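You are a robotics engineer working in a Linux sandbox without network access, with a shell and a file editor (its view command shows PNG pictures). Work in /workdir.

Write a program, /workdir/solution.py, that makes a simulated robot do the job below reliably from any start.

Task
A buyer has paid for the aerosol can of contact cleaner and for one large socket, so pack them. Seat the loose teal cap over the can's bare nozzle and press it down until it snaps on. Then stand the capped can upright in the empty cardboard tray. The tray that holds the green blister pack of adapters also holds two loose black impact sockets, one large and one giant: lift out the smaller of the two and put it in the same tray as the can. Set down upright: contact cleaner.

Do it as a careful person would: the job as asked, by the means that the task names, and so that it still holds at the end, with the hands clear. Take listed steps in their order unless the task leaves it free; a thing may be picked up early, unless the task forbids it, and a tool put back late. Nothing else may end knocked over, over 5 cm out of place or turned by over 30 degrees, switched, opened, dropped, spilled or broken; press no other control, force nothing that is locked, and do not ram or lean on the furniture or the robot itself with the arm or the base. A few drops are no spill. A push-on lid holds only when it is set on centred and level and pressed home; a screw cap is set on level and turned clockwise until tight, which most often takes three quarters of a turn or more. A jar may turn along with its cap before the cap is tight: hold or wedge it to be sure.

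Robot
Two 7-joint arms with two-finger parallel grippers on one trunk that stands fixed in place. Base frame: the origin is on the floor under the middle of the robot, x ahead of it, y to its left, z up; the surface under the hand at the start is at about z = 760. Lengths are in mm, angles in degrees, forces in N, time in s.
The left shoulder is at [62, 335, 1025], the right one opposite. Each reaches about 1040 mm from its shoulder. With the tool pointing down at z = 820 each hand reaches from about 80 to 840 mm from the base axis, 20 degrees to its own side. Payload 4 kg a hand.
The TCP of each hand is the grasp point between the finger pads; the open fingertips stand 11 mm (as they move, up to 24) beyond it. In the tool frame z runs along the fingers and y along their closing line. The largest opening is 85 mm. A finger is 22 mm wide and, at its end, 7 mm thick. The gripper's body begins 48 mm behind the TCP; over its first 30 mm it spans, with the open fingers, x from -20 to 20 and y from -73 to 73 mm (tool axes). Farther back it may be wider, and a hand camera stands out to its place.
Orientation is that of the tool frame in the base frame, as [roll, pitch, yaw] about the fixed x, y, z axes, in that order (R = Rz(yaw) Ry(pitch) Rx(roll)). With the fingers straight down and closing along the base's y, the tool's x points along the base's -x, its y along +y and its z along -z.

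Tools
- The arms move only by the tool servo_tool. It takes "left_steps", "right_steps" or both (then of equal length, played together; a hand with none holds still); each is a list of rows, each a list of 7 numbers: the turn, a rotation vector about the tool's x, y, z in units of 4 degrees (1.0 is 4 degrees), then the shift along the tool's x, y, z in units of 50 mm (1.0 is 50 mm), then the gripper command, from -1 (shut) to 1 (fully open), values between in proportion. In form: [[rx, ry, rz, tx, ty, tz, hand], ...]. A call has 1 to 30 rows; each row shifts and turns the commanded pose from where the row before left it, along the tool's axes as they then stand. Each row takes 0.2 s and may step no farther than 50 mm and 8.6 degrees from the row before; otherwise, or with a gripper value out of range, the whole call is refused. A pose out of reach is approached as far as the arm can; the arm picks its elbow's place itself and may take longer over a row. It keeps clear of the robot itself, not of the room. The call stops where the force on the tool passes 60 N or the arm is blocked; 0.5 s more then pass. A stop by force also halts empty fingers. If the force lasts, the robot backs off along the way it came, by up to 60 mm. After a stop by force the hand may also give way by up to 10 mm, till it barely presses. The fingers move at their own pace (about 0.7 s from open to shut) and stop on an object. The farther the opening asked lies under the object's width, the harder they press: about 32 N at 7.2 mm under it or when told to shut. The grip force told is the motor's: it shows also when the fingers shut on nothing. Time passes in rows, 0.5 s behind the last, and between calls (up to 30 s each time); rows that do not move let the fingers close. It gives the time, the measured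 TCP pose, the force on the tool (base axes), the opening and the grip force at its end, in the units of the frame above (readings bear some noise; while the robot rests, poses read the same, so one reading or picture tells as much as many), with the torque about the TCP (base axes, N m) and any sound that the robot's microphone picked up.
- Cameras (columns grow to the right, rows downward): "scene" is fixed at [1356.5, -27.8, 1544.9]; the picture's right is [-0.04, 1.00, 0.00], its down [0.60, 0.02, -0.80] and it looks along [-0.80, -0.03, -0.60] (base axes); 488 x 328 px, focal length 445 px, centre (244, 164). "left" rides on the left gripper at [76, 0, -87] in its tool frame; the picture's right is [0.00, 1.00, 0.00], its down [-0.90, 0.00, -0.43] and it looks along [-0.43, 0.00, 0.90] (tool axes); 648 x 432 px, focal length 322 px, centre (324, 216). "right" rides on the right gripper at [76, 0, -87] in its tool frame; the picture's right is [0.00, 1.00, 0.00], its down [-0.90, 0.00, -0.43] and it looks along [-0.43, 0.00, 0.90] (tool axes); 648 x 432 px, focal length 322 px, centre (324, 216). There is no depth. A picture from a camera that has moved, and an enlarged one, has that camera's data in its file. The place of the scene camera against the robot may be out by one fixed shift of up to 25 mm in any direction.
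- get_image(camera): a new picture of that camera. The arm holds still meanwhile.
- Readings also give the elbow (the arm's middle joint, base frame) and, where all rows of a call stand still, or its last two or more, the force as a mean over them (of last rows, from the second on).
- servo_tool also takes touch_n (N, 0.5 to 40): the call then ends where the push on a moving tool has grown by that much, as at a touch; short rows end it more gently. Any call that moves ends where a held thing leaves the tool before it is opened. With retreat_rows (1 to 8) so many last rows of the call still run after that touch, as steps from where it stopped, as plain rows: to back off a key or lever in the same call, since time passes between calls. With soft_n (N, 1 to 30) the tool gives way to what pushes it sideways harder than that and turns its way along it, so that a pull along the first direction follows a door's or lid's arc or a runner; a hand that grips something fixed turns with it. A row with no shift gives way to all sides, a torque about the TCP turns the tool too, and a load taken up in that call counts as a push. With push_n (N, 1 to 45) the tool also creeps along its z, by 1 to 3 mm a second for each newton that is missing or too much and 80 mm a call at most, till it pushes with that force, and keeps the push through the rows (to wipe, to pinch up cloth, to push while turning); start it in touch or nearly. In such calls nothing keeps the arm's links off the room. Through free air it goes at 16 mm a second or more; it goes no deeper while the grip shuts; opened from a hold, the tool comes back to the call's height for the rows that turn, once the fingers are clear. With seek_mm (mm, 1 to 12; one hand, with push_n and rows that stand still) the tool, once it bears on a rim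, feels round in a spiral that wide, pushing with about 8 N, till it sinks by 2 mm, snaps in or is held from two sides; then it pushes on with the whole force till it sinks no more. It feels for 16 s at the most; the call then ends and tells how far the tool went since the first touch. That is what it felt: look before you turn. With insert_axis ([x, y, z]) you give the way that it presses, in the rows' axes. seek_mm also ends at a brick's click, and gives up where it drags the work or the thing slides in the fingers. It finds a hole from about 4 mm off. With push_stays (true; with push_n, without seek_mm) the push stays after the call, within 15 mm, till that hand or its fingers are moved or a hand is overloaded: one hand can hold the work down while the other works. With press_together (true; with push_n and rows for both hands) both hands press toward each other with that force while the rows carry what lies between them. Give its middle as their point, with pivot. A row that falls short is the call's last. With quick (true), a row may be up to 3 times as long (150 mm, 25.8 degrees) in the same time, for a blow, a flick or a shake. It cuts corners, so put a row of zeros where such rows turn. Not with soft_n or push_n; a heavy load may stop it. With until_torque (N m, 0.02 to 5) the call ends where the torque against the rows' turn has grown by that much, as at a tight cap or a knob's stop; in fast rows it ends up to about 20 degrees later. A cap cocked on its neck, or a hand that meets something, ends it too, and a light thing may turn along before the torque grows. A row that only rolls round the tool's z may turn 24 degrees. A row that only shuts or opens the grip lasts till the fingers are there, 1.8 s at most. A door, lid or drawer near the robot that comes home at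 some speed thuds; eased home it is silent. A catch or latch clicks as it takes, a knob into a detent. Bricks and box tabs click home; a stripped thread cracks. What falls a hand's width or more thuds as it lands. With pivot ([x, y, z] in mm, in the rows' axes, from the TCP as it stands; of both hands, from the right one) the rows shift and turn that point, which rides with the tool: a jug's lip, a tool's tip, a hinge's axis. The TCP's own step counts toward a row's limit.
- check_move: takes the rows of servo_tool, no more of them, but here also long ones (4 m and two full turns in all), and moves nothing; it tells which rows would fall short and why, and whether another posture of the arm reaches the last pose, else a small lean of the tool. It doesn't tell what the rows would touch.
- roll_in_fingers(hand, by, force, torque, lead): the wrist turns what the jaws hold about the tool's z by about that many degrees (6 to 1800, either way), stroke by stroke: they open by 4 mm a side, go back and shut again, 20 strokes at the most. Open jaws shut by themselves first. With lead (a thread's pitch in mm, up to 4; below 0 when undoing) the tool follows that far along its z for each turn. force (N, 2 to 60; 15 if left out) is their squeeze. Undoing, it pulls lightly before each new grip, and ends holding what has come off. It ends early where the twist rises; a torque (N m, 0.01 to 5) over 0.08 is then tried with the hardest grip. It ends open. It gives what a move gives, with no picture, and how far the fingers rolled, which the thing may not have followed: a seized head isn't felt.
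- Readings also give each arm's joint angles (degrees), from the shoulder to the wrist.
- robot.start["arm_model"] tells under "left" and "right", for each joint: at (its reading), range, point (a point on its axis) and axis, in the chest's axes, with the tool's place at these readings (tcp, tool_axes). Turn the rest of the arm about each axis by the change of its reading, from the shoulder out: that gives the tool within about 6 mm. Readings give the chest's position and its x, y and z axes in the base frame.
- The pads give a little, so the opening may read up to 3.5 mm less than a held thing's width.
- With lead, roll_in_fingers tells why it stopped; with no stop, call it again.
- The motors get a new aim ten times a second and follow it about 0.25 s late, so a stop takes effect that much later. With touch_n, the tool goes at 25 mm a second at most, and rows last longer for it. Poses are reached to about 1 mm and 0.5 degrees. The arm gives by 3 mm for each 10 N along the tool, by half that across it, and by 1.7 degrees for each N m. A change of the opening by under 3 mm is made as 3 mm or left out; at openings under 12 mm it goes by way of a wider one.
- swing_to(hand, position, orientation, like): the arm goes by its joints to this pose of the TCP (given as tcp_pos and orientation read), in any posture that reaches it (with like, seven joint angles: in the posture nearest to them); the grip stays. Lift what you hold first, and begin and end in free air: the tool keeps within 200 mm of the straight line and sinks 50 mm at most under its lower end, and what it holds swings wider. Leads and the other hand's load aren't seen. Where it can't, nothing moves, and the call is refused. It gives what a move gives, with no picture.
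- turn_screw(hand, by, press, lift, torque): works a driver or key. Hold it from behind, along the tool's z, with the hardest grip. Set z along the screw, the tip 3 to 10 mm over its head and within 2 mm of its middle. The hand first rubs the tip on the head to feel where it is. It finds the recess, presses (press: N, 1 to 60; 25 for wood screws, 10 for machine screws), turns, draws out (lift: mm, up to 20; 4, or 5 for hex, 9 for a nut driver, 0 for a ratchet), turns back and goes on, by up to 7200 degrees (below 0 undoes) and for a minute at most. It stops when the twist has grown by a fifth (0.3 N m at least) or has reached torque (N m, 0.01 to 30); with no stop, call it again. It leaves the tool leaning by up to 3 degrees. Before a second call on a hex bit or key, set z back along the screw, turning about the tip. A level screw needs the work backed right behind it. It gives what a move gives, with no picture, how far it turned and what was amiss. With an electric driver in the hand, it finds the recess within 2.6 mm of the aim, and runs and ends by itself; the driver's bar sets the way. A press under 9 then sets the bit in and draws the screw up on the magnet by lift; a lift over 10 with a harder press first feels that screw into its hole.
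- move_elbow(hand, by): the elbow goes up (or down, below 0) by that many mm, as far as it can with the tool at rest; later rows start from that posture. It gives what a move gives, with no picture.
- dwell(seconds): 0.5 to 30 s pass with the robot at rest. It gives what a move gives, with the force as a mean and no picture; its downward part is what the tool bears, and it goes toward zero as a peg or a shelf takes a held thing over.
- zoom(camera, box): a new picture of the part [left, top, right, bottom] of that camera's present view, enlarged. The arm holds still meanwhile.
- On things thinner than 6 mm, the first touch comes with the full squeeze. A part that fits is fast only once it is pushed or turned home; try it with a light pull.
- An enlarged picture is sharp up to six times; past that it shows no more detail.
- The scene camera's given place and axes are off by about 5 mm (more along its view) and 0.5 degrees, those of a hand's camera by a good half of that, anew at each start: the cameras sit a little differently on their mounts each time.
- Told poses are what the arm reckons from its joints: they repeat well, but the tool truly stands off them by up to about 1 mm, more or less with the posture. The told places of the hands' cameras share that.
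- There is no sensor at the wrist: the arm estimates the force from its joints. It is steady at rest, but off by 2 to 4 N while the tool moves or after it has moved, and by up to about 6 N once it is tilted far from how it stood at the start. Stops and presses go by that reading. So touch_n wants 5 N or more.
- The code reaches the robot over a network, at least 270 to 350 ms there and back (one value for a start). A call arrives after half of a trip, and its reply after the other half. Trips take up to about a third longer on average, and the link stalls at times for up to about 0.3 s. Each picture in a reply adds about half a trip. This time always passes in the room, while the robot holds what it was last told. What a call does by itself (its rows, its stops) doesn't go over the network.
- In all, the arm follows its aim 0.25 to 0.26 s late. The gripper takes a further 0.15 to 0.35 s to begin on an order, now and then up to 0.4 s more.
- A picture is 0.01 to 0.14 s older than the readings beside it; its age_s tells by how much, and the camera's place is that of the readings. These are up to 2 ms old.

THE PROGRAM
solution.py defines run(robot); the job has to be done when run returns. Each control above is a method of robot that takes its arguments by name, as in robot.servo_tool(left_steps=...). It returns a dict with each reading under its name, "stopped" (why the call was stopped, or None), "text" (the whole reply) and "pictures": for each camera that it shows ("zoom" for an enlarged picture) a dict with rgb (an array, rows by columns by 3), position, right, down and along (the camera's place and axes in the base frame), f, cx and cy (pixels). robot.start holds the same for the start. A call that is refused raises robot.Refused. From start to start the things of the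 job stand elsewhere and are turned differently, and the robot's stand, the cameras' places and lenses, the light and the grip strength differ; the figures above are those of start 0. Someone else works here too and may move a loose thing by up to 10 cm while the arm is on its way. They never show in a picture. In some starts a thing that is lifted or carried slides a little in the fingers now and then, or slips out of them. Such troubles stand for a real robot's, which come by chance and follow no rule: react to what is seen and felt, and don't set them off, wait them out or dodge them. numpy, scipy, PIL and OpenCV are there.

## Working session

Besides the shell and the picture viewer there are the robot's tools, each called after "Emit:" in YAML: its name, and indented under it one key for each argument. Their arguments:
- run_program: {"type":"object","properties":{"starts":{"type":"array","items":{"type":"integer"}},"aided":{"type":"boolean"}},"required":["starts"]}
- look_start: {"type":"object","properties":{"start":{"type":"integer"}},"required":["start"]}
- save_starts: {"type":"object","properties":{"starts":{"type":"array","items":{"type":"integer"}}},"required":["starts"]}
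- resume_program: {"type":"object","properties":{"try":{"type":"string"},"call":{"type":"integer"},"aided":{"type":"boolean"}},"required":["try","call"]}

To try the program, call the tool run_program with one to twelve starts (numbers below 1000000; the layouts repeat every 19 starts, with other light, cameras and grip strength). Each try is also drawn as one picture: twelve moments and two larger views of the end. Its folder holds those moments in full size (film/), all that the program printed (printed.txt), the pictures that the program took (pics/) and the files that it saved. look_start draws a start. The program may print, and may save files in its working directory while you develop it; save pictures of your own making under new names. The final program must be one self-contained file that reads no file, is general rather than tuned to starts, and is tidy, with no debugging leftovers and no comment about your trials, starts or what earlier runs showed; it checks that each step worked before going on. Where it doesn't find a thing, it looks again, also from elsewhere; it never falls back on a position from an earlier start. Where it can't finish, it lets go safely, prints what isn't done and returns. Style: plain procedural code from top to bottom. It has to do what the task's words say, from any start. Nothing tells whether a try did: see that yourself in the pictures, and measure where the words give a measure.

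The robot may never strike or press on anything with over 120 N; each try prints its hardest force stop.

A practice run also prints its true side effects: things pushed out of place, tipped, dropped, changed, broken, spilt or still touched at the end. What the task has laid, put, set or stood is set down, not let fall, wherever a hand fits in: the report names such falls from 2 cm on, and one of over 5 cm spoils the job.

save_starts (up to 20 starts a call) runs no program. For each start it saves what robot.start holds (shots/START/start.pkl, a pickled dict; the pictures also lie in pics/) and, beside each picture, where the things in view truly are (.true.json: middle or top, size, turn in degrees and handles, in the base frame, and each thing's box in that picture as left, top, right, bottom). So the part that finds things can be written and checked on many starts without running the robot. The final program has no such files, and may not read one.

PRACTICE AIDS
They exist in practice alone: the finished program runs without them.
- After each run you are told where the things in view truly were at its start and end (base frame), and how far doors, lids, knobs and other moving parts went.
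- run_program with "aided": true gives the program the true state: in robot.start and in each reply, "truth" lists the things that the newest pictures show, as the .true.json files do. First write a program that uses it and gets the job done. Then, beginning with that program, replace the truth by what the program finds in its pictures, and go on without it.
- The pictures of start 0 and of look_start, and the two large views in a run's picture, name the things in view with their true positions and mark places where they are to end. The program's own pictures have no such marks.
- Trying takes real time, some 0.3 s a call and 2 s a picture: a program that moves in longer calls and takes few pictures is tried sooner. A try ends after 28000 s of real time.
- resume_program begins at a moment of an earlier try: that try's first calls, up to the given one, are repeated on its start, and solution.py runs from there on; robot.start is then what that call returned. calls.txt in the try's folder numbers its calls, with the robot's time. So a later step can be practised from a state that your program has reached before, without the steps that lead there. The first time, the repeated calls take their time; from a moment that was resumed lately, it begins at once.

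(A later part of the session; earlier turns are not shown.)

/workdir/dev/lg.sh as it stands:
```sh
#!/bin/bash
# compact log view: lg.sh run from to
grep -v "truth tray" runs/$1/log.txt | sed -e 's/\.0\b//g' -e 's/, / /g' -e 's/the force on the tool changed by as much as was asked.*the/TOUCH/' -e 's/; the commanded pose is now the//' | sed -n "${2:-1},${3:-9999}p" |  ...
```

```bash
cd /workdir && grep -c "snap" runs/0{1[3-9],2[1-9],3*}_*/log.txt | awk -F: '{s[$2]++} END {for (k in s) print k" snaps:", s[k]}'; grep -B3 " pop" runs/*/log.txt | grep -v truth | sed -e 's/J \[[^]]*\]//' -e 's/\.0\b//g' -e 's/, / /g' -e 's/.log.txt.//' | cut -c6-150; echo; grep -h -B2 "snap" runs/0{21,26,29,30}_*/log.txt | grep -v "truth\|^--\|PRINT" | sed -e 's/J \[[^]]*\]//' -e 's/\.0\b//g' -e 's/, / /g' -e 's/the force on.*snap/TOUCH snap/' | grep snap | cut -c1-120
```

```text
0 snaps: 3
1 snaps: 67
015_start14    t49 r [475.6 -215.4 921.2] [15.6 0.3] F [-0.1 0.1 0.7] gap 65.5 20.1  el 1408  
015_start14    t52.5 r [477.5 -214.5 905.6] [15.6 0.7] F [-2.8 0.5 18.5] gap 65.2 20.1  el 1404  snap
015_start14    t54.8 r [477.2 -214.6 905.8] [15.5 0.7] F [-0.3 0.5 1.5] gap 85.1 0.1  el 1404  pop

015_start15    t46.7 r [436.7 -145.8 920.7] [26.7 -0] F [0.1 -0.2 -0.3] gap 65.4 26  el 1408  
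015_start15    t50.2 r [439.1 -144.1 906.8] [26.8 0.7] F [-0.6 -0.9 20.5] gap 65 25.8  el 1404  
015_start15    t52.5 r [439.3 -144 908] [26.8 0.7] F [0.5 -0.8 1.4] gap 84.7 0  el 1405  pop

016_start27    t50.4 r [529.5 -243.5 921] [11.2 0.3] F [2.1 -0.2 0.4] gap 66 20.8  el 1392  
016_start27    t53.9 r [531.2 -243.2 905] [11.2 0.8] F [-0.1 1.1 16.5] gap 66 20.2  el 1388  snap
016_start27    t55.8 r [531 -243.3 905.1] [11.2 0.7] F [1.8 -0.3 0.8] gap 85.2 0.1  el 1388  pop

025_start42   find_close_cap ['pic29' 'arr' [721.9 -293.6 981.3 25.1 0]] -> [726.5 -290.6 977.8 25.1 -1.6] 0.1s
025_start42   side_yaw [[906.1 -358.6 723.7]] -> -1.6 0.0s
025_start42FORCED slide 2
025_start42    t135.8 r [761.1 -309.3 919.6] [19.2 70.1] F [1.7 -0.2 -1.5] gap 51.6 0  el 1307  pop thud

030_start537    t49.6 r [572.1 -145.4 920.7] [19.7 -0] F [0.7 -1 0.3] gap 65.6 24.3  el 1355  
030_start537    t53.1 r [573.2 -145.1 905.6] [20.1 0.4] F [-1.9 -1.6 15.3] gap 65.6 23.5  el 1352  snap
030_start537    t55.4 r [572.8 -145.1 905.7] [20.1 0.4] F [-0.4 0.1 0.4] gap 85.3 0  el 1352  pop

    t51.3 r [454 -195.1 908.4] [19.7 0.6] F [-0.2 0.1 17.4] gap 64.8 25.8  el 1411  snap
    t50.2 r [501.2 -76.7 905.8] [30 0.7] F [0.9 0.5 12.5] gap 64.9 18  el 1373  snap
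    t49.7 r [528 -250.3 908.6] [9.9 0.8] F [-0.9 -1.6 20.8] gap 66 33.4  el 1390  snap
    t50.2 r [657.5 -413.8 910.3] [-7.6 0.8] F [-7.4 -1 18.1] gap 64.8 33.1  el 1315  snap
    t52.9 r [703.9 -176.2 914.4] [14.3 1.2] F [-3.2 1 18.3] gap 65.9 32.1  el 1266  snap
    t51.9 r [659.8 -131.7 918.8] [18.6 1] F [0.8 0.9 0.6] gap 64.8 31.2  el 1297 : TOUCH snap
    t51 r [410.2 -85.2 919.3] [34.7 -0.3] F [-2.4 -0.4 -0.1] gap 65 38.1  el 1407  TOUCH snap
    t46.8 r [440.3 -143.7 923.5] [26.7 0.3] F [0.7 0.2 -0.5] gap 64.8 22.6  el 1412 : TOUCH snap
    t50.6 r [569.8 -401.6 919.4] [-6.6 0.3] F [-2 -1.2 0.2] gap 64.7 35.7  el 1370 : TOUCH snap
    t52 r [530.3 -242.6 913.9] [11.5 0.4] F [-2.3 0.7 1.6] gap 65.3 34.3  el 1390 : TOUCH snap
    t57.2 r [529.9 -154.4 908.4] [20.6 0.6] F [-1.7 0 20.4] gap 64.8 24  el 1378  snap
    t55.3 r [702.5 -176.8 919.4] [13.6 0.7] F [0.1 0.5 3.7] gap 66 41.8  el 1264 : TOUCH snap
    t50.5 r [628.6 -74.9 918.4] [25.1 8.6] F [1.6 -0.1 1.3] gap 64.8 31.9  el 1335 : TOUCH snap
    t52.5 r [662.1 -127.6 909.3] [19 0.7] F [-1.4 2.9 17.9] gap 64.8 27.1  el 1289  snap
    t54.2 r [410.2 -85.6 923.8] [35.8 0.6] F [0.5 -1.1 1.3] gap 64.8 43.1  el 1408  TOUCH snap
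    t71.3 r [476.3 -215.7 926.8] [16 -0.3] F [-1.3 0.3 0.1] gap 64.8 41.2  el 1409  TOUCH snap
    t51.6 r [570.5 -400.5 919.2] [-5.4 0.4] F [-1.5 0.8 1] gap 64.7 35.2  el 1371 : TOUCH snap
    t51 r [574.2 -401.1 907.5] [-6.3 0.5] F [0.2 -1.1 17.3] gap 65 21.5  el 1365  snap
    t49.1 r [528 -243.4 921.6] [11 0.2] F [-0.7 -0.6 1.9] gap 66 41.4  el 1389 : TOUCH snap
    t50.5 r [702.8 -177.3 906.8] [13.5 8.4] F [0.3 -0.6 15.5] gap 66.1 26.2  el 1304  snap
    t51.9 r [630.9 -73.5 913.2] [25 0.6] F [-4.7 -1.9 21.8] gap 64.7 28.5  el 1299  snap
    t45.5 r [499.6 -78 925.1] [30.3 -0.4] F [-0.4 0.3 -1.1] gap 64.7 20.7  el 1376 : TOUCH snap
    t50.6 r [569.9 -401 919.9] [-7.1 -0.2] F [-1.9 -1.8 0.3] gap 64.7 35.6  el 1370 : TOUCH snap
    t52.3 r [701.8 -176.4 915.4] [14.4 0.9] F [-3.6 -0.8 23] gap 65.9 37.6  el 1265  snap
    t51.4 r [479.1 -214.7 906.2] [16.3 -0] F [-1.8 2.7 16.9] gap 66 24.3  el 1403  snap
    t51.9 r [618.2 -211.4 911.6] [12.3 0.9] F [-4.5 -1.2 21.7] gap 66 40.1  el 1340  snap
    t50 r [502.8 -77 929] [30.3 0] F [-2.2 1.2 -0.2] gap 64.7 33.8  el 1378 : TOUCH snap
    t53.1 r [573.2 -145.1 905.6] [20.1 0.4] F [-1.9 -1.6 15.3] gap 65.6 23.5  el 1352  snap
```

```bash
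cd /workdir && grep -c "snap" runs/0{1[3-9],2[1-9],3*}_*/log.txt | grep ":0"; dev/lg.sh 015_start15 24 48 | sed -e 's/J \[[^]]*\]//' -e 's/\[.pic\([0-9]*\).*\] ->/\1 ->/' | cut -c1-125; grep -n "snap\|pop" runs/015_start15/log.txt | cut -c1-60;  grep -l "gap 1[34]\.[0-9] " runs/*/log.txt
```

```text
runs/013_start4/log.txt:0
runs/017_start26/log.txt:0
runs/018_start26/log.txt:0
    t35.5 r [460.7 -300.2 791.1] [5.4 -0.1] F [0.5 -0.4 2.5] gap 61.6 10.6  el 1367  
    t37.3 r [459.7 -300.5 985] [5.3 -0.2] F [0.7 -0.3 0.6] gap 61.6 10.2  el 1428  
        truth lid [ 460. -300.  976.] tilt 1 yaw -93
    t38.9 r [382 -173.7 994.9] [26.8 0.1] F [0.5 -0.7 0.3] gap 61.6 10.9  el 1438  
        truth lid [ 382. -173.  986.] tilt 1 yaw -72
   find_held_cap 8 -> [383.9 -173.1 989.1 26.8 2.7] 0.1s
   find_valve 8 -> [437.4 -145.4 760] 0.1s
    t41.2 r [436.6 -145.4 962.7] [26.7 -0] F [-0.7 0 1.9] gap 61.6 10.7  el 1416  
        truth lid [ 437. -145.  954.] tilt 1 yaw -72
   find_bare_can 9 -> None 0.0s
    t45.7 r [436.5 -146 920.7] [26.7 -0.1] F [-0.1 -0.4 0.7] gap 65.4 26.1  el 1407 : TOUCH snap
        truth lid [ 437. -146.  913.] tilt 0 yaw -72
    t46.7 r [436.7 -145.8 920.7] [26.7 -0] F [0.1 -0.2 -0.3] gap 65.4 26  el 1408  
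    t50.2 r [439.1 -144.1 906.8] [26.8 0.7] F [-0.6 -0.9 20.5] gap 65 25.8  el 1404  
    t52.5 r [439.3 -144 908] [26.8 0.7] F [0.5 -0.8 1.4] gap 84.7 0  el 1405  pop
    t53.9 r [436.5 -146.2 966.7] [26.8 0.3] F [-0.2 0.5 0.3] gap 84.7 0.1  el 1418  
    t54.9 r [436.8 -145.8 985.2] [26.8 0.2] F [1.2 1.3 -0.5] gap 84.7 0  el 1420  
    t57.5 r [500.1 -279.4 1098.2] [7.3 24.7] F [0.3 -0.2 2] gap 84.7 0.1  el 1445  
   find_tray 10 -> [752.1 -311.7 787 -0 0] 1.0s
    t60.8 r [500 -280.7 1100.4] [6.8 25] F [1.3 0.4 1.1] gap 84.7 0.1  el 1445  
   find_cap 11 -> None 0.0s
   find_fallen_can 11 -> None 0.0s
   find_cap 12 -> [441.2 -142 913 0 0] 0.0s
    t63.7 r [411.9 -157.7 1042.9] [27.1 25.1] F [1.6 -1.2 0.9] gap 84.7 0.1  el 1445  
   find_cap 13 -> [439.2 -144.8 913 0 0] 0.0s
35:    t45.7 r [436.5, -146.0, 920.7] [26.7, -0.1] F [-0.1, 
39:    t52.5 r [439.3, -144.0, 908.0] [26.8, 0.7] F [0.5, -0
```

```bash
cd /workdir && wc -l src/*.py && cat src/a_head.py src/b_geom.py
```

```text
   49 src/a_head.py
  103 src/b_geom.py
  348 src/c_see.py
  389 src/d_arm.py
  374 src/e_job.py
   52 src/z_dev.py
 1315 total
"""Cap the contact cleaner, stand it in the empty tray and add the large socket.

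Lengths are in mm, angles in degrees, places in the base frame. A hand's attitude is a yaw (the
side its camera is on) and a tilt (how far the fingers lean that way from straight down). The
pose of a thing is [x, y, z, yaw, pitch] of its middle; a pitch of 90 lays its top towards yaw,
one of 180 is upside down. The capped can goes by the pose of its cap.
"""
import cv2
import numpy as np
from scipy import ndimage, optimize
from scipy.spatial.transform import Rotation

TABLE = 760.0
TRAY_FLOOR = TABLE + 4
TRAY_RIM = TABLE + 54
TRAY_HALF = np.array([163.0, 124.0])
CLUTTER_TOP = TABLE + 100
TRAVEL_HEIGHT = TABLE + 225
SWING_HEIGHT = TABLE + 300
LOOKOUT_HEIGHT = TABLE + 340

CAN_RADIUS = 33.0
CAN_HEIGHT = 162.0
VALVE_HEIGHT = 150.0
SEAT_HEIGHT = 130.0
CAP_HEIGHT = 46.0
SOCKET_HEIGHT = 56.0

SHOULDER = {"left": np.array([62.0, 335.0, 1025.0]), "right": np.array([62.0, -335.0, 1025.0])}
WRIST_BEHIND_TCP = 310.0
WRIST_REACH = 728.0
OPEN = 85.0
LOOK_TILT = 25.0
SIDE_TILT = 70.0
TIP_TILT = 55.0
WHITE = np.sqrt(250.0)
TRIES = 26

state = {}


class Missed(Exception):
    """A step went wrong in a way that a fresh look and another try may mend."""


class Stuck(Exception):
    """The job can't be finished."""


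# ---------------------------------------------------------------- geometry

def wrap(angle):
    return (angle + 180) % 360 - 180


def unit(yaw):
    return np.array([np.cos(np.radians(yaw)), np.sin(np.radians(yaw)), 0.0])


def heading(hand, place):
    return np.degrees(np.arctan2(place[1] - SHOULDER[hand][1], place[0] - SHOULDER[hand][0]))


def apart(a, b):
    return np.hypot(a[..., 0] - b[..., 0], a[..., 1] - b[..., 1])


def at_height(place, z):
    return np.array([place[0], place[1], z])


def turn(yaw, pitch=0.0):
    return Rotation.from_euler("ZY", [yaw, pitch], degrees=True).as_matrix()


def tool_axes(yaw, tilt):
    return turn(yaw, -tilt) @ np.diag([1.0, -1.0, -1.0])


def placed(shape, pose):
    return shape @ turn(pose[3], pose[4]).T + pose[:3]


def circles(*rings, count=48):
    """Points on level circles, each given as (radius, z)."""
    a = np.linspace(0, 2 * np.pi, count, endpoint=False)
    return np.vstack([np.c_[r * np.cos(a), r * np.sin(a), np.full(count, z)] for r, z in rings])


def lattice(xs, ys, zs):
    return np.stack(np.meshgrid(xs, ys, zs, indexing="ij"), -1).reshape(-1, 3).astype(float)


def disc_around(centre, reach, step, z):
    offsets = np.arange(-reach, reach + step / 2, step)
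    spots = lattice(centre[0] + offsets, centre[1] + offsets, [z])
    return spots[apart(spots, centre) <= reach]


CAP_SHAPE = circles((33, -23), (33, 18), (31.8, 21.5), (28, 23))
SQUEEZED_CAP_SHAPE = CAP_SHAPE * [0.97, 0.97, 1]
CAP_AND_BAND_SHAPE = np.vstack([CAP_SHAPE, circles((33, -42))])
SOCKET_SHAPE = circles((29, -28), (30, -27), (30, -2), (29, 27), (28, 28))
DRIVE_HOLE_SHAPE = lattice([-13.1, 13.1], [-13.1, 13.1], [SOCKET_HEIGHT / 2])
TRAY_SHAPE = lattice([-TRAY_HALF[0], TRAY_HALF[0]], [-TRAY_HALF[1], TRAY_HALF[1]], [-27, 27])
GRIPPER_SHAPE = np.vstack([lattice([-11, 11], [-54, 54], [17, -20]),
                           lattice([-20, 20], [-73, -40, 40, 73], [-30, -55, -85]),
                           lattice([-55, 65, 101], [-20, 0, 20], [-80, -118]),
                           circles((45, -100), (45, -140), (45, -180), count=12)])

# For each thing: the layer and shape that show it, the openings that go round it and grip it, how far its
# middle and its foot lie under its pose, and the turn between the ways to grip it when it lies on its side.
CAP = {"name": "cap", "layer": "teal", "shape": CAP_SHAPE, "outline": CAP_SHAPE,
       "width": 66, "open": OPEN, "grip": 58, "middle": 0, "foot": CAP_HEIGHT / 2, "period": 180}
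CAN = {"name": "can", "layer": "teal", "shape": CAP_SHAPE, "outline": circles((33, -153), (33, 23)),
       "width": 66, "open": OPEN, "grip": 52, "middle": 70, "foot": SEAT_HEIGHT + CAP_HEIGHT / 2, "period": 180}
SOCKET = {"name": "socket", "layer": "black", "shape": SOCKET_SHAPE, "outline": SOCKET_SHAPE,
          "width": 60, "open": 74, "grip": 48, "middle": 0, "foot": SOCKET_HEIGHT / 2, "period": 90}


def wrist_reach(hand, position, yaw, tilt):
    """How far the wrist is from the shoulder with the tool at this pose."""
    return np.linalg.norm(position - WRIST_BEHIND_TCP * tool_axes(yaw, tilt)[:, 2] - SHOULDER[hand], axis=-1)


def within_reach(hand, position, yaw, tilt):
    """That position, drawn towards the shoulder as far as the arm's length asks."""
    while wrist_reach(hand, position, yaw, tilt) > WRIST_REACH:
        position = position - 5 * unit(heading(hand, position))
    return position


def least_tilt(hand, place, aside=0.0):
    """The least tilt at which the hand, turned that far aside, reaches down to a place from above."""
    yaw = heading(hand, place) + aside
    for tilt in range(0, 45, 5):
        if wrist_reach(hand, at_height(place, TRAVEL_HEIGHT), yaw, tilt) < WRIST_REACH:
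            break
    return tilt


def room_beside_can(can, position, yaw, tilt):
    """The least distance between the standing can and the gripper at this pose."""
    body = GRIPPER_SHAPE @ tool_axes(yaw, tilt).T + position
    return np.maximum(apart(body, can) - CAN_RADIUS, body[:, 2] - TRAY_FLOOR - SEAT_HEIGHT - CAP_HEIGHT).min()


def outside_tray(tray, place):
    """How far a place lies outside the tray's rim; below zero inside it."""
    return (np.abs(turn(tray[3]).T @ (place[:3] - tray[:3]))[:2] - TRAY_HALF).max()
```

```bash
cd /workdir && cat src/c_see.py
```

```text
# ---------------------------------------------------------------- pictures

def project(pic, points):
    d = np.asarray(points, float) - pic["position"]
    depth = np.maximum(d @ pic["along"], 1.0)
    return np.stack([pic["cx"] - 0.5 + pic["f"] * (d @ pic["right"]) / depth,
                     pic["cy"] - 0.5 + pic["f"] * (d @ pic["down"]) / depth], -1)


def on_plane(pic, pixel, z):
    ray = (pic["along"] + (pixel[0] + 0.5 - pic["cx"]) / pic["f"] * pic["right"]
           + (pixel[1] + 0.5 - pic["cy"]) / pic["f"] * pic["down"])
    return pic["position"] + ray * (z - pic["position"][2]) / min(ray[2], -0.05)


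def pixels_per_mm(pic, point):
    return pic["f"] / max((point[:3] - pic["position"]) @ pic["along"], 30.0)


def sample(image, pixels):
    return ndimage.map_coordinates(image, [pixels[..., 1], pixels[..., 0]], order=1, cval=np.nan)


def seen(pic, layer, points, unseen=0.0):
    """A layer's values at these points of the room."""
    return np.nan_to_num(sample(pic[layer], project(pic, points)), nan=unseen)


def silhouette(pic, points):
    mask = np.zeros(pic["rgb"].shape[:2], np.uint8)
    hull = cv2.convexHull(np.clip(project(pic, points), -5000, 5000).round().astype(np.int32))
    return cv2.fillConvexPoly(mask, hull, 1) > 0


def colour_cast(root):
    """The camera's gain for each colour: the commonest tint of the light pixels is the grey bench's."""
    pixels = root[root.max(2) < WHITE]
    pixels = pixels[pixels.mean(1) >= np.percentile(pixels.mean(1), 70)]
    tints = pixels / np.maximum(pixels.mean(1), 1)[:, None]
    warm = tints[:, 0] - tints[:, 2]
    bench = max((np.abs(warm - level) < 0.015 for level in np.percentile(warm, np.arange(5, 80, 5))), key=np.sum)
    return np.median(tints[bench], axis=0)


def ramp(values, low, high):
    return np.clip((values - low) / (high - low), 0, 1)


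def add_layers(pic, hand, position, axes, gap):
    """Adds a layer for each material; what the hand's own fingers hide is NaN."""
    root = np.sqrt(cv2.GaussianBlur(pic["rgb"].astype(np.float32), (0, 0), 0.8))
    if hand not in state["cast"]:
        state["cast"][hand] = colour_cast(root)
    burnt, light = root[..., 0] > WHITE, root.mean(2) / np.percentile(root.mean(2), 90)
    root = np.minimum(root / state["cast"][hand], WHITE / state["cast"][hand].max())
    warm, green = root[..., 0] - root[..., 2], root[..., 1] - root[..., 0]
    teal = ramp(green, 0.9, 2.1)
    for edge in cv2.findContours((teal > 0.5).astype(np.uint8), cv2.RETR_EXTERNAL, cv2.CHAIN_APPROX_SIMPLE)[0]:
        inside = cv2.drawContours(np.zeros(teal.shape, np.uint8), [edge], 0, 1, cv2.FILLED)
        teal = np.maximum(teal, cv2.erode(inside, np.ones((3, 3), np.uint8)))
    reddish = np.maximum(ramp(green, -0.1, -0.45), burnt) * ramp(green, -3.2, -2.4)
    card = ramp(warm, 0.4, 1.1) * ramp(warm, 5, 4) * reddish
    grey = ramp(light, 0.6, 0.8) * ramp(np.abs(warm), 1.1, 0.7) * (1 - teal)
    layers = {"light": light, "dark": -2 * np.log(light + 0.05), "teal": teal, "card": card,
              "brown": ramp(warm, 0.2, 0.6), "shade": -light ** 2,
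              "black": ramp(light, 0.8, 0.6) * ramp(warm, 1.4, 0.9),
              "bench": cv2.morphologyEx(grey, cv2.MORPH_OPEN, cv2.getStructuringElement(cv2.MORPH_ELLIPSE, (19, 19)))}
    hidden = np.zeros(light.shape, bool)
    for side in (-1, 1):
        finger = [(x, side * y, z) for x in (-13, 13)
                  for y, z in ((gap / 2 + 2, 19), (gap / 2 + 12, 19), (78, -35), (gap / 2, -45))]
        hidden |= silhouette(pic, np.array(finger) @ axes.T + position)
    pic.update({name: np.where(hidden, np.nan, layer) for name, layer in layers.items()})
    return pic


def fit_outline(pic, layer, shape, pose, free, reaches):
    """Moves a convex shape until its outline lies where the layer falls off.

    free lists the entries of the pose that may change, reaches how far each round searches.
    Returns the pose and the share of the whole outline that the picture confirms.
    """
    pose = np.array(pose, float)
    for reach in reaches:
        scale = pixels_per_mm(pic, pose)
        pixels = project(pic, placed(shape, pose))
        hull = cv2.convexHull(pixels.astype(np.float32), returnPoints=False)[:, 0]
        hull = np.append(hull, hull[0])
        run = np.append(0, np.cumsum(np.linalg.norm(np.diff(pixels[hull], axis=0), axis=1)))
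        stations = np.linspace(0, run[-1], 120, endpoint=False)
        body = np.stack([np.interp(stations, run, shape[hull, k]) for k in range(3)], -1)
        pixels = project(pic, placed(body, pose))
        along = np.roll(pixels, -1, 0) - np.roll(pixels, 1, 0)
        outward = np.c_[along[:, 1], -along[:, 0]] / np.linalg.norm(along, axis=1)[:, None]
        span = reach * scale + 2
        offsets = np.arange(-span - 1.5, span + 1.5, 0.5)
        profile = sample(pic[layer], pixels[:, None] + offsets[:, None] * outward[:, None])
        fall = np.nan_to_num(profile[:, :-6] - profile[:, 6:])
        offsets = offsets[3:-3]
        best = np.argmax(fall * (1 - 0.3 * np.abs(offsets) / span), axis=1)
        found = fall.max(1) > 0.12
        if found.sum() < 15:
            return pose, 0.0
        edges = (pixels + offsets[best, None] * outward)[found]

        def misfit(values):
            pose[free] = values
            return ((project(pic, placed(body[found], pose)) - edges) * outward[found]).sum(1)

        solved = optimize.least_squares(misfit, pose[free], loss="cauchy", f_scale=span / 4)
        errors = misfit(solved.x)
    return pose, np.sum(np.abs(errors) < span / 2) / len(stations)


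def filled(pic, layer, shape, pose):
    """How much of the shape's silhouette shows that layer."""
    values = pic[layer][silhouette(pic, placed(shape, pose))]
    return np.nan_to_num(values).sum() / max(np.isfinite(values).sum(), 1)


def blobs(pic, layer, least):
    """The middles and areas of the layer's patches, the largest first."""
    mask = (np.nan_to_num(pic[layer]) > 0.4).astype(np.uint8)
    _, _, stats, middles = cv2.connectedComponentsWithStats(mask)
    areas = stats[1:, cv2.CC_STAT_AREA]
    return [(middles[1 + k], areas[k]) for k in np.argsort(-areas) if areas[k] >= least]


def room_on(pic, layer, points, own=None):
    """How far these points lie inside (above zero) or outside the layer, as seen from above.

    own is the outline of a thing that stands there and doesn't count as in the way.
    """
    clear = np.nan_to_num(pic[layer]) > 0.5
    if own is not None:
        clear |= silhouette(pic, own)
    clear = cv2.medianBlur(clear.astype(np.uint8), 5)
    depth = cv2.distanceTransform(clear, cv2.DIST_L2, 5) - cv2.distanceTransform(1 - clear, cv2.DIST_L2, 5)
    scale = pixels_per_mm(pic, points.reshape(-1, 3).mean(0))
    return np.nan_to_num(sample(depth, project(pic, points))) / scale


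# ---------------------------------------------------------------- finding the things

def find_cap(pic, floor):
    """The level cap whose rim is at that height, or None."""
    z = floor + CAP_HEIGHT / 2
    best, best_support = None, 0.55
    for middle, area in blobs(pic, "teal", 200)[:6]:
        guess = np.r_[on_plane(pic, middle, z), 0, 0]
        if not 0.6 < area / max(silhouette(pic, placed(CAP_SHAPE, guess)).sum(), 1) < 2.2:
            continue
        pose, _ = fit_outline(pic, "teal", CAP_SHAPE, guess, [0, 1], (30, 15))
        pose, support = fit_outline(pic, "teal", CAP_SHAPE, pose, [0, 1, 2], (6, 3))
        right_size = abs(pose[2] - z) < 0.1 * (pic["position"][2] - z)
        if right_size and support > best_support and filled(pic, "teal", CAP_SHAPE, pose) > 0.8:
            best, best_support = np.r_[on_plane(pic, project(pic, pose[:3]), z), 0, 0], support
    return best


def find_close_cap(pic, shape, expected):
    """The cap in or just before the fingers, at its expected pose or slid down from there, or None."""
    teal, visible = np.nan_to_num(pic["teal"]) > 0.5, np.isfinite(pic["teal"])

    def overlap(pose):
        mask = silhouette(pic, placed(shape, pose)) & visible
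        return (mask & teal).sum() / max((mask | teal).sum(), 1)

    guesses = [np.r_[expected[:3] - back * unit(expected[3]) - [0, 0, down], expected[3], pitch]
               for back in (0, 12) for down in range(0, 90, 5) for pitch in (0, 15)]
    guess = max(guesses, key=overlap)
    pose, support = fit_outline(pic, "teal", shape, guess, [0, 1, 2, 4], (10, 6, 3, 2))
    if support > 0.3 and overlap(pose) > 0.6 and abs(pose[4]) < 40:
        return pose
    return guess if overlap(guess) > 0.8 else None


def find_bare_can(pic):
    """The foot of the standing can, from the teal band under its steel shoulder, or None."""
    front, around = np.linspace(-60, 60, 9), [0, 90, 180, 270]
    best, best_score = None, 0.5
    for middle, _ in blobs(pic, "teal", 15)[:12]:
        spots = disc_around(on_plane(pic, middle, TABLE + 118), 51, 3, TABLE)
        toward = np.arctan2(pic["position"][1] - spots[:, 1], pic["position"][0] - spots[:, 0])

        def arc(layer, radius, height, angles):
            a = toward[:, None] + np.radians(angles)
            ring = np.stack([radius * np.cos(a), radius * np.sin(a), np.full(a.shape, height)], -1)
            return seen(pic, layer, spots[:, None] + ring, 0.5).mean(1)

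        score = (arc("teal", 33, 122, front) - arc("teal", 31, 135, front) - arc("teal", 33, 80, front)
                 - arc("teal", 44, 120, [-90, 90]) - arc("teal", 12, VALVE_HEIGHT, around)
                 + 0.5 * arc("light", 4, CAN_HEIGHT, around) - 0.5 * arc("light", 33, 6, front))
        if score.max() > best_score:
            best, best_score = spots[score.argmax()], score.max()
    return best


def find_valve(pic, near):
    """The foot of the can, from the bright ring round its nozzle seen from above, or None."""
    for reach, step in ((50, 1.0), (1.5, 0.25)):
        spots = disc_around(near, reach, step, TABLE + VALVE_HEIGHT)
        groove, ring, dome = (seen(pic, "light", spots[:, None] + circles((r, 0), count=24))
                              for r in (12.4, 14.8, 18.5))
        score = np.median(np.minimum(ring - groove, ring - dome), axis=1) + (ring - groove).mean(1) / 4
        near = spots[score.argmax()]
    return at_height(near, TABLE) if score.max() > 0.12 else None


def find_tray(pic, near, reach, yaws, least_bare, least_support=0.5):
    """The cardboard tray within reach of a place that shows this share of bare card, or None."""
    floor = lattice(np.linspace(-150, 150, 11), np.linspace(-112, 112, 11), [0])
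    border = np.vstack([lattice([-195, 195], np.linspace(-100, 100, 5), [0]),
                        lattice(np.linspace(-140, 140, 7), [-150, 150], [0])])
    spots = disc_around(np.asarray(near), reach, 12, (TABLE + TRAY_RIM) / 2)
    best, best_support = None, least_support
    for yaw in yaws:
        score = (seen(pic, "card", spots[:, None] + floor @ turn(yaw).T, 0.3).mean(1)
                 - 0.3 * seen(pic, "card", spots[:, None] + border @ turn(yaw).T, 0.5).mean(1))
        guess = np.r_[spots[score.argmax()], yaw, 0]
        pose, support = fit_outline(pic, "card", TRAY_SHAPE, guess, [0, 1, 3], (45, 25, 15, 8, 6))
        if support > best_support and filled(pic, "card", TRAY_SHAPE, pose) > least_bare:
            best, best_support = pose, support
    return best


def find_pack(pic):
    """The middle of the green blister pack, or None."""
    for middle, area in blobs(pic, "teal", 500)[:1]:
        place = on_plane(pic, middle, TABLE + 80)
        if area / pixels_per_mm(pic, place) ** 2 > 7000:
            return place
    return None


def light_ground(pic, ground, rings):
    """For each ring of points, the share that shows this ground, clean and light."""
    return (seen(pic, ground, rings) * ramp(seen(pic, "light", rings), 0.55, 0.75)).mean(1)


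def stands_free(pic, ground, pose):
    """Whether lighter ground shows close round the outline of a large socket at that pose."""
    body, collar, surround = (silhouette(pic, placed(SOCKET_SHAPE * [k, k, 1], pose)) for k in (1, 1.1, 1.45))
    light = np.nan_to_num(pic["light"])
    shown = (pic[ground] * (light > 1.15 * np.median(light[body])))[surround & ~collar]
    return np.nansum(shown) > 0.25 * np.isfinite(shown).sum()


def find_socket(pic, near, reach, ground):
    """The large socket standing on that ground, "card" or "bench", near a place, or None.

    It is told by its square hole. The giant one has no ground so close to its hole, and the
    sockets of the next tray stand on dark, oily card.
    """
    floor = TABLE if ground == "bench" else TRAY_FLOOR
    spots = disc_around(near, reach, 2, floor + SOCKET_HEIGHT)
    spots = spots[seen(pic, "light", spots, 1) < 0.95]
    close, wide = (spots[:, None] + circles((radius, 0), count=24) for radius in (33, 42))
    spots = spots[(seen(pic, ground, close).mean(1) > 0.25) & (light_ground(pic, ground, wide) > 0.2)]
    if not len(spots):
        return None
    yaws, scores = np.arange(0, 90, 15), []
    for yaw in yaws:
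        sides = [turn(yaw + side).T for side in (0, 90, 180, 270)]
        inside, outside = (spots[:, None] + np.vstack([lattice([x], [-7, 0, 7], [0]) @ side for side in sides])
                           for x in (10.3, 16.5))
        scores.append(np.sort(seen(pic, "dark", inside) - seen(pic, "dark", outside, 9), axis=1)[:, :5].mean(1))
    scores = np.array(scores)
    while scores.max() > 0.6:
        way, place = np.unravel_index(scores.argmax(), scores.shape)
        pose = np.r_[at_height(spots[place], floor + SOCKET_HEIGHT / 2), yaws[way], 0]
        pose, _ = fit_outline(pic, "dark", DRIVE_HOLE_SHAPE, pose, [0, 1, 3], (3,))
        pose, support = fit_outline(pic, "dark", DRIVE_HOLE_SHAPE, pose, [0, 1, 3], (2,))
        if support > 0.8 and stands_free(pic, ground, pose) and filled(pic, "black", SOCKET_SHAPE, pose) > 0.4:
            return pose
        scores[:, apart(spots, spots[place]) < 25] = 0
    return None


def best_fit(pic, layer, shape, guesses):
    """The pose that the outline confirms best after starting from each guess, and that support."""
    fits = [fit_outline(pic, layer, shape, guess, [0, 1, 3] if guess[4] else [0, 1], (16, 8, 4, 2, 1))
            for guess in guesses]
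    return max(fits, key=lambda fit: fit[1])


def resting_poses(place, floor, kind):
    """A round thing at that place: on its end, and on its side in every direction."""
    return ([np.r_[at_height(place, floor + kind["foot"]), 0, 0]]
            + [np.r_[at_height(place, floor + kind["width"] / 2), yaw, 90] for yaw in range(0, 180, 30)])


def find_fallen_cap(pic):
    """The cap on the bench, whichever way up, or None. Upside down it shows its dark inner wall."""
    for middle, area in blobs(pic, "teal", 200)[:4]:
        place = on_plane(pic, middle, TABLE + 30)
        if 2000 < area / pixels_per_mm(pic, place) ** 2 < 7500:
            pose, support = best_fit(pic, "teal", CAP_SHAPE, resting_poses(place, TABLE, CAP))
            if support > 0.55 and filled(pic, "teal", CAP_SHAPE, pose) > 0.8:
                wall, inner = (np.median(seen(pic, "light", pose[:3] + circles((r, CAP["foot"])))) for r in (27.5, 15))
                return np.r_[pose[:4], 180] if wall < 0.8 * inner and not pose[4] else pose
    return None


def find_fallen_can(pic):
    """The capped can on its side, or None. A teal band follows the cap and a black one marks the foot."""
    across = CAN_RADIUS * np.array([[0, -0.6, 0.8], [0, 0, 1], [0, 0.6, 0.8]])
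    cap, band, foot, beyond = (np.vstack([across + [x, 0, 0] for x in xs])
                               for xs in ([-18, 0, 18], [-37], [-145, -139], [34, -168]))
    flanks = lattice([-142], [-44, 44], [10])

    def best_pose(spots, yaws):
        def share(layer, points):
            return np.array([seen(pic, layer, spots[:, None] + points @ turn(yaw).T).mean(1) for yaw in yaws])

        score = (share("teal", cap) + share("teal", band) / 2 - share("teal", beyond)
                 + share("black", foot) - share("black", beyond) - share("black", flanks) / 2)
        ways, places = np.nonzero(score > score.max() - 0.02)
        return np.r_[spots[places].mean(0), yaws[ways[len(ways) // 2]], 90], score.max()

    for middle, _ in blobs(pic, "teal", 200)[:3]:
        spots = disc_around(on_plane(pic, middle, TABLE + CAN_RADIUS), 28, 4, TABLE + CAN_RADIUS)
        pose, _ = best_pose(spots, np.arange(0, 360, 4))
        pose, support = fit_outline(pic, "teal", CAP_SHAPE, pose, [0, 1], (10, 6, 3))
        pose, score = best_pose(pose[None, :3], pose[3] + np.arange(-12, 13))
        if score > 1.6 and support > 0.5 and filled(pic, "teal", CAP_SHAPE, pose) > 0.85:
            return pose
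    return None


def find_fallen_socket(pic, near, reach, ground):
    """A lone black thing of the large socket's size on that ground, lying or upside down, or None."""
    floor = TABLE if ground == "bench" else TRAY_FLOOR
    spots = disc_around(near, reach, 6, floor + 30)
    body, around = spots[:, None] + circles((8, 0), (22, 0), count=8), spots[:, None] + circles((52, 0), count=16)
    score = seen(pic, "black", body).mean(1) - seen(pic, "black", around, 0.5).mean(1)
    score[light_ground(pic, ground, around) < 0.3] = 0
    for _ in range(3):
        if score.max() < 0.45:
            break
        place = spots[(apart(spots, spots[score.argmax()]) < 50) & (score > score.max() - 0.2)].mean(0)
        pose, support = best_fit(pic, "shade", SOCKET_SHAPE, resting_poses(place, floor, SOCKET))
        if support > 0.55 and filled(pic, "black", SOCKET_SHAPE, pose) > 0.65:
            return pose if pose[4] else np.r_[pose[:4], 180]
        score[apart(spots, place) < 45] = 0
    return None
```

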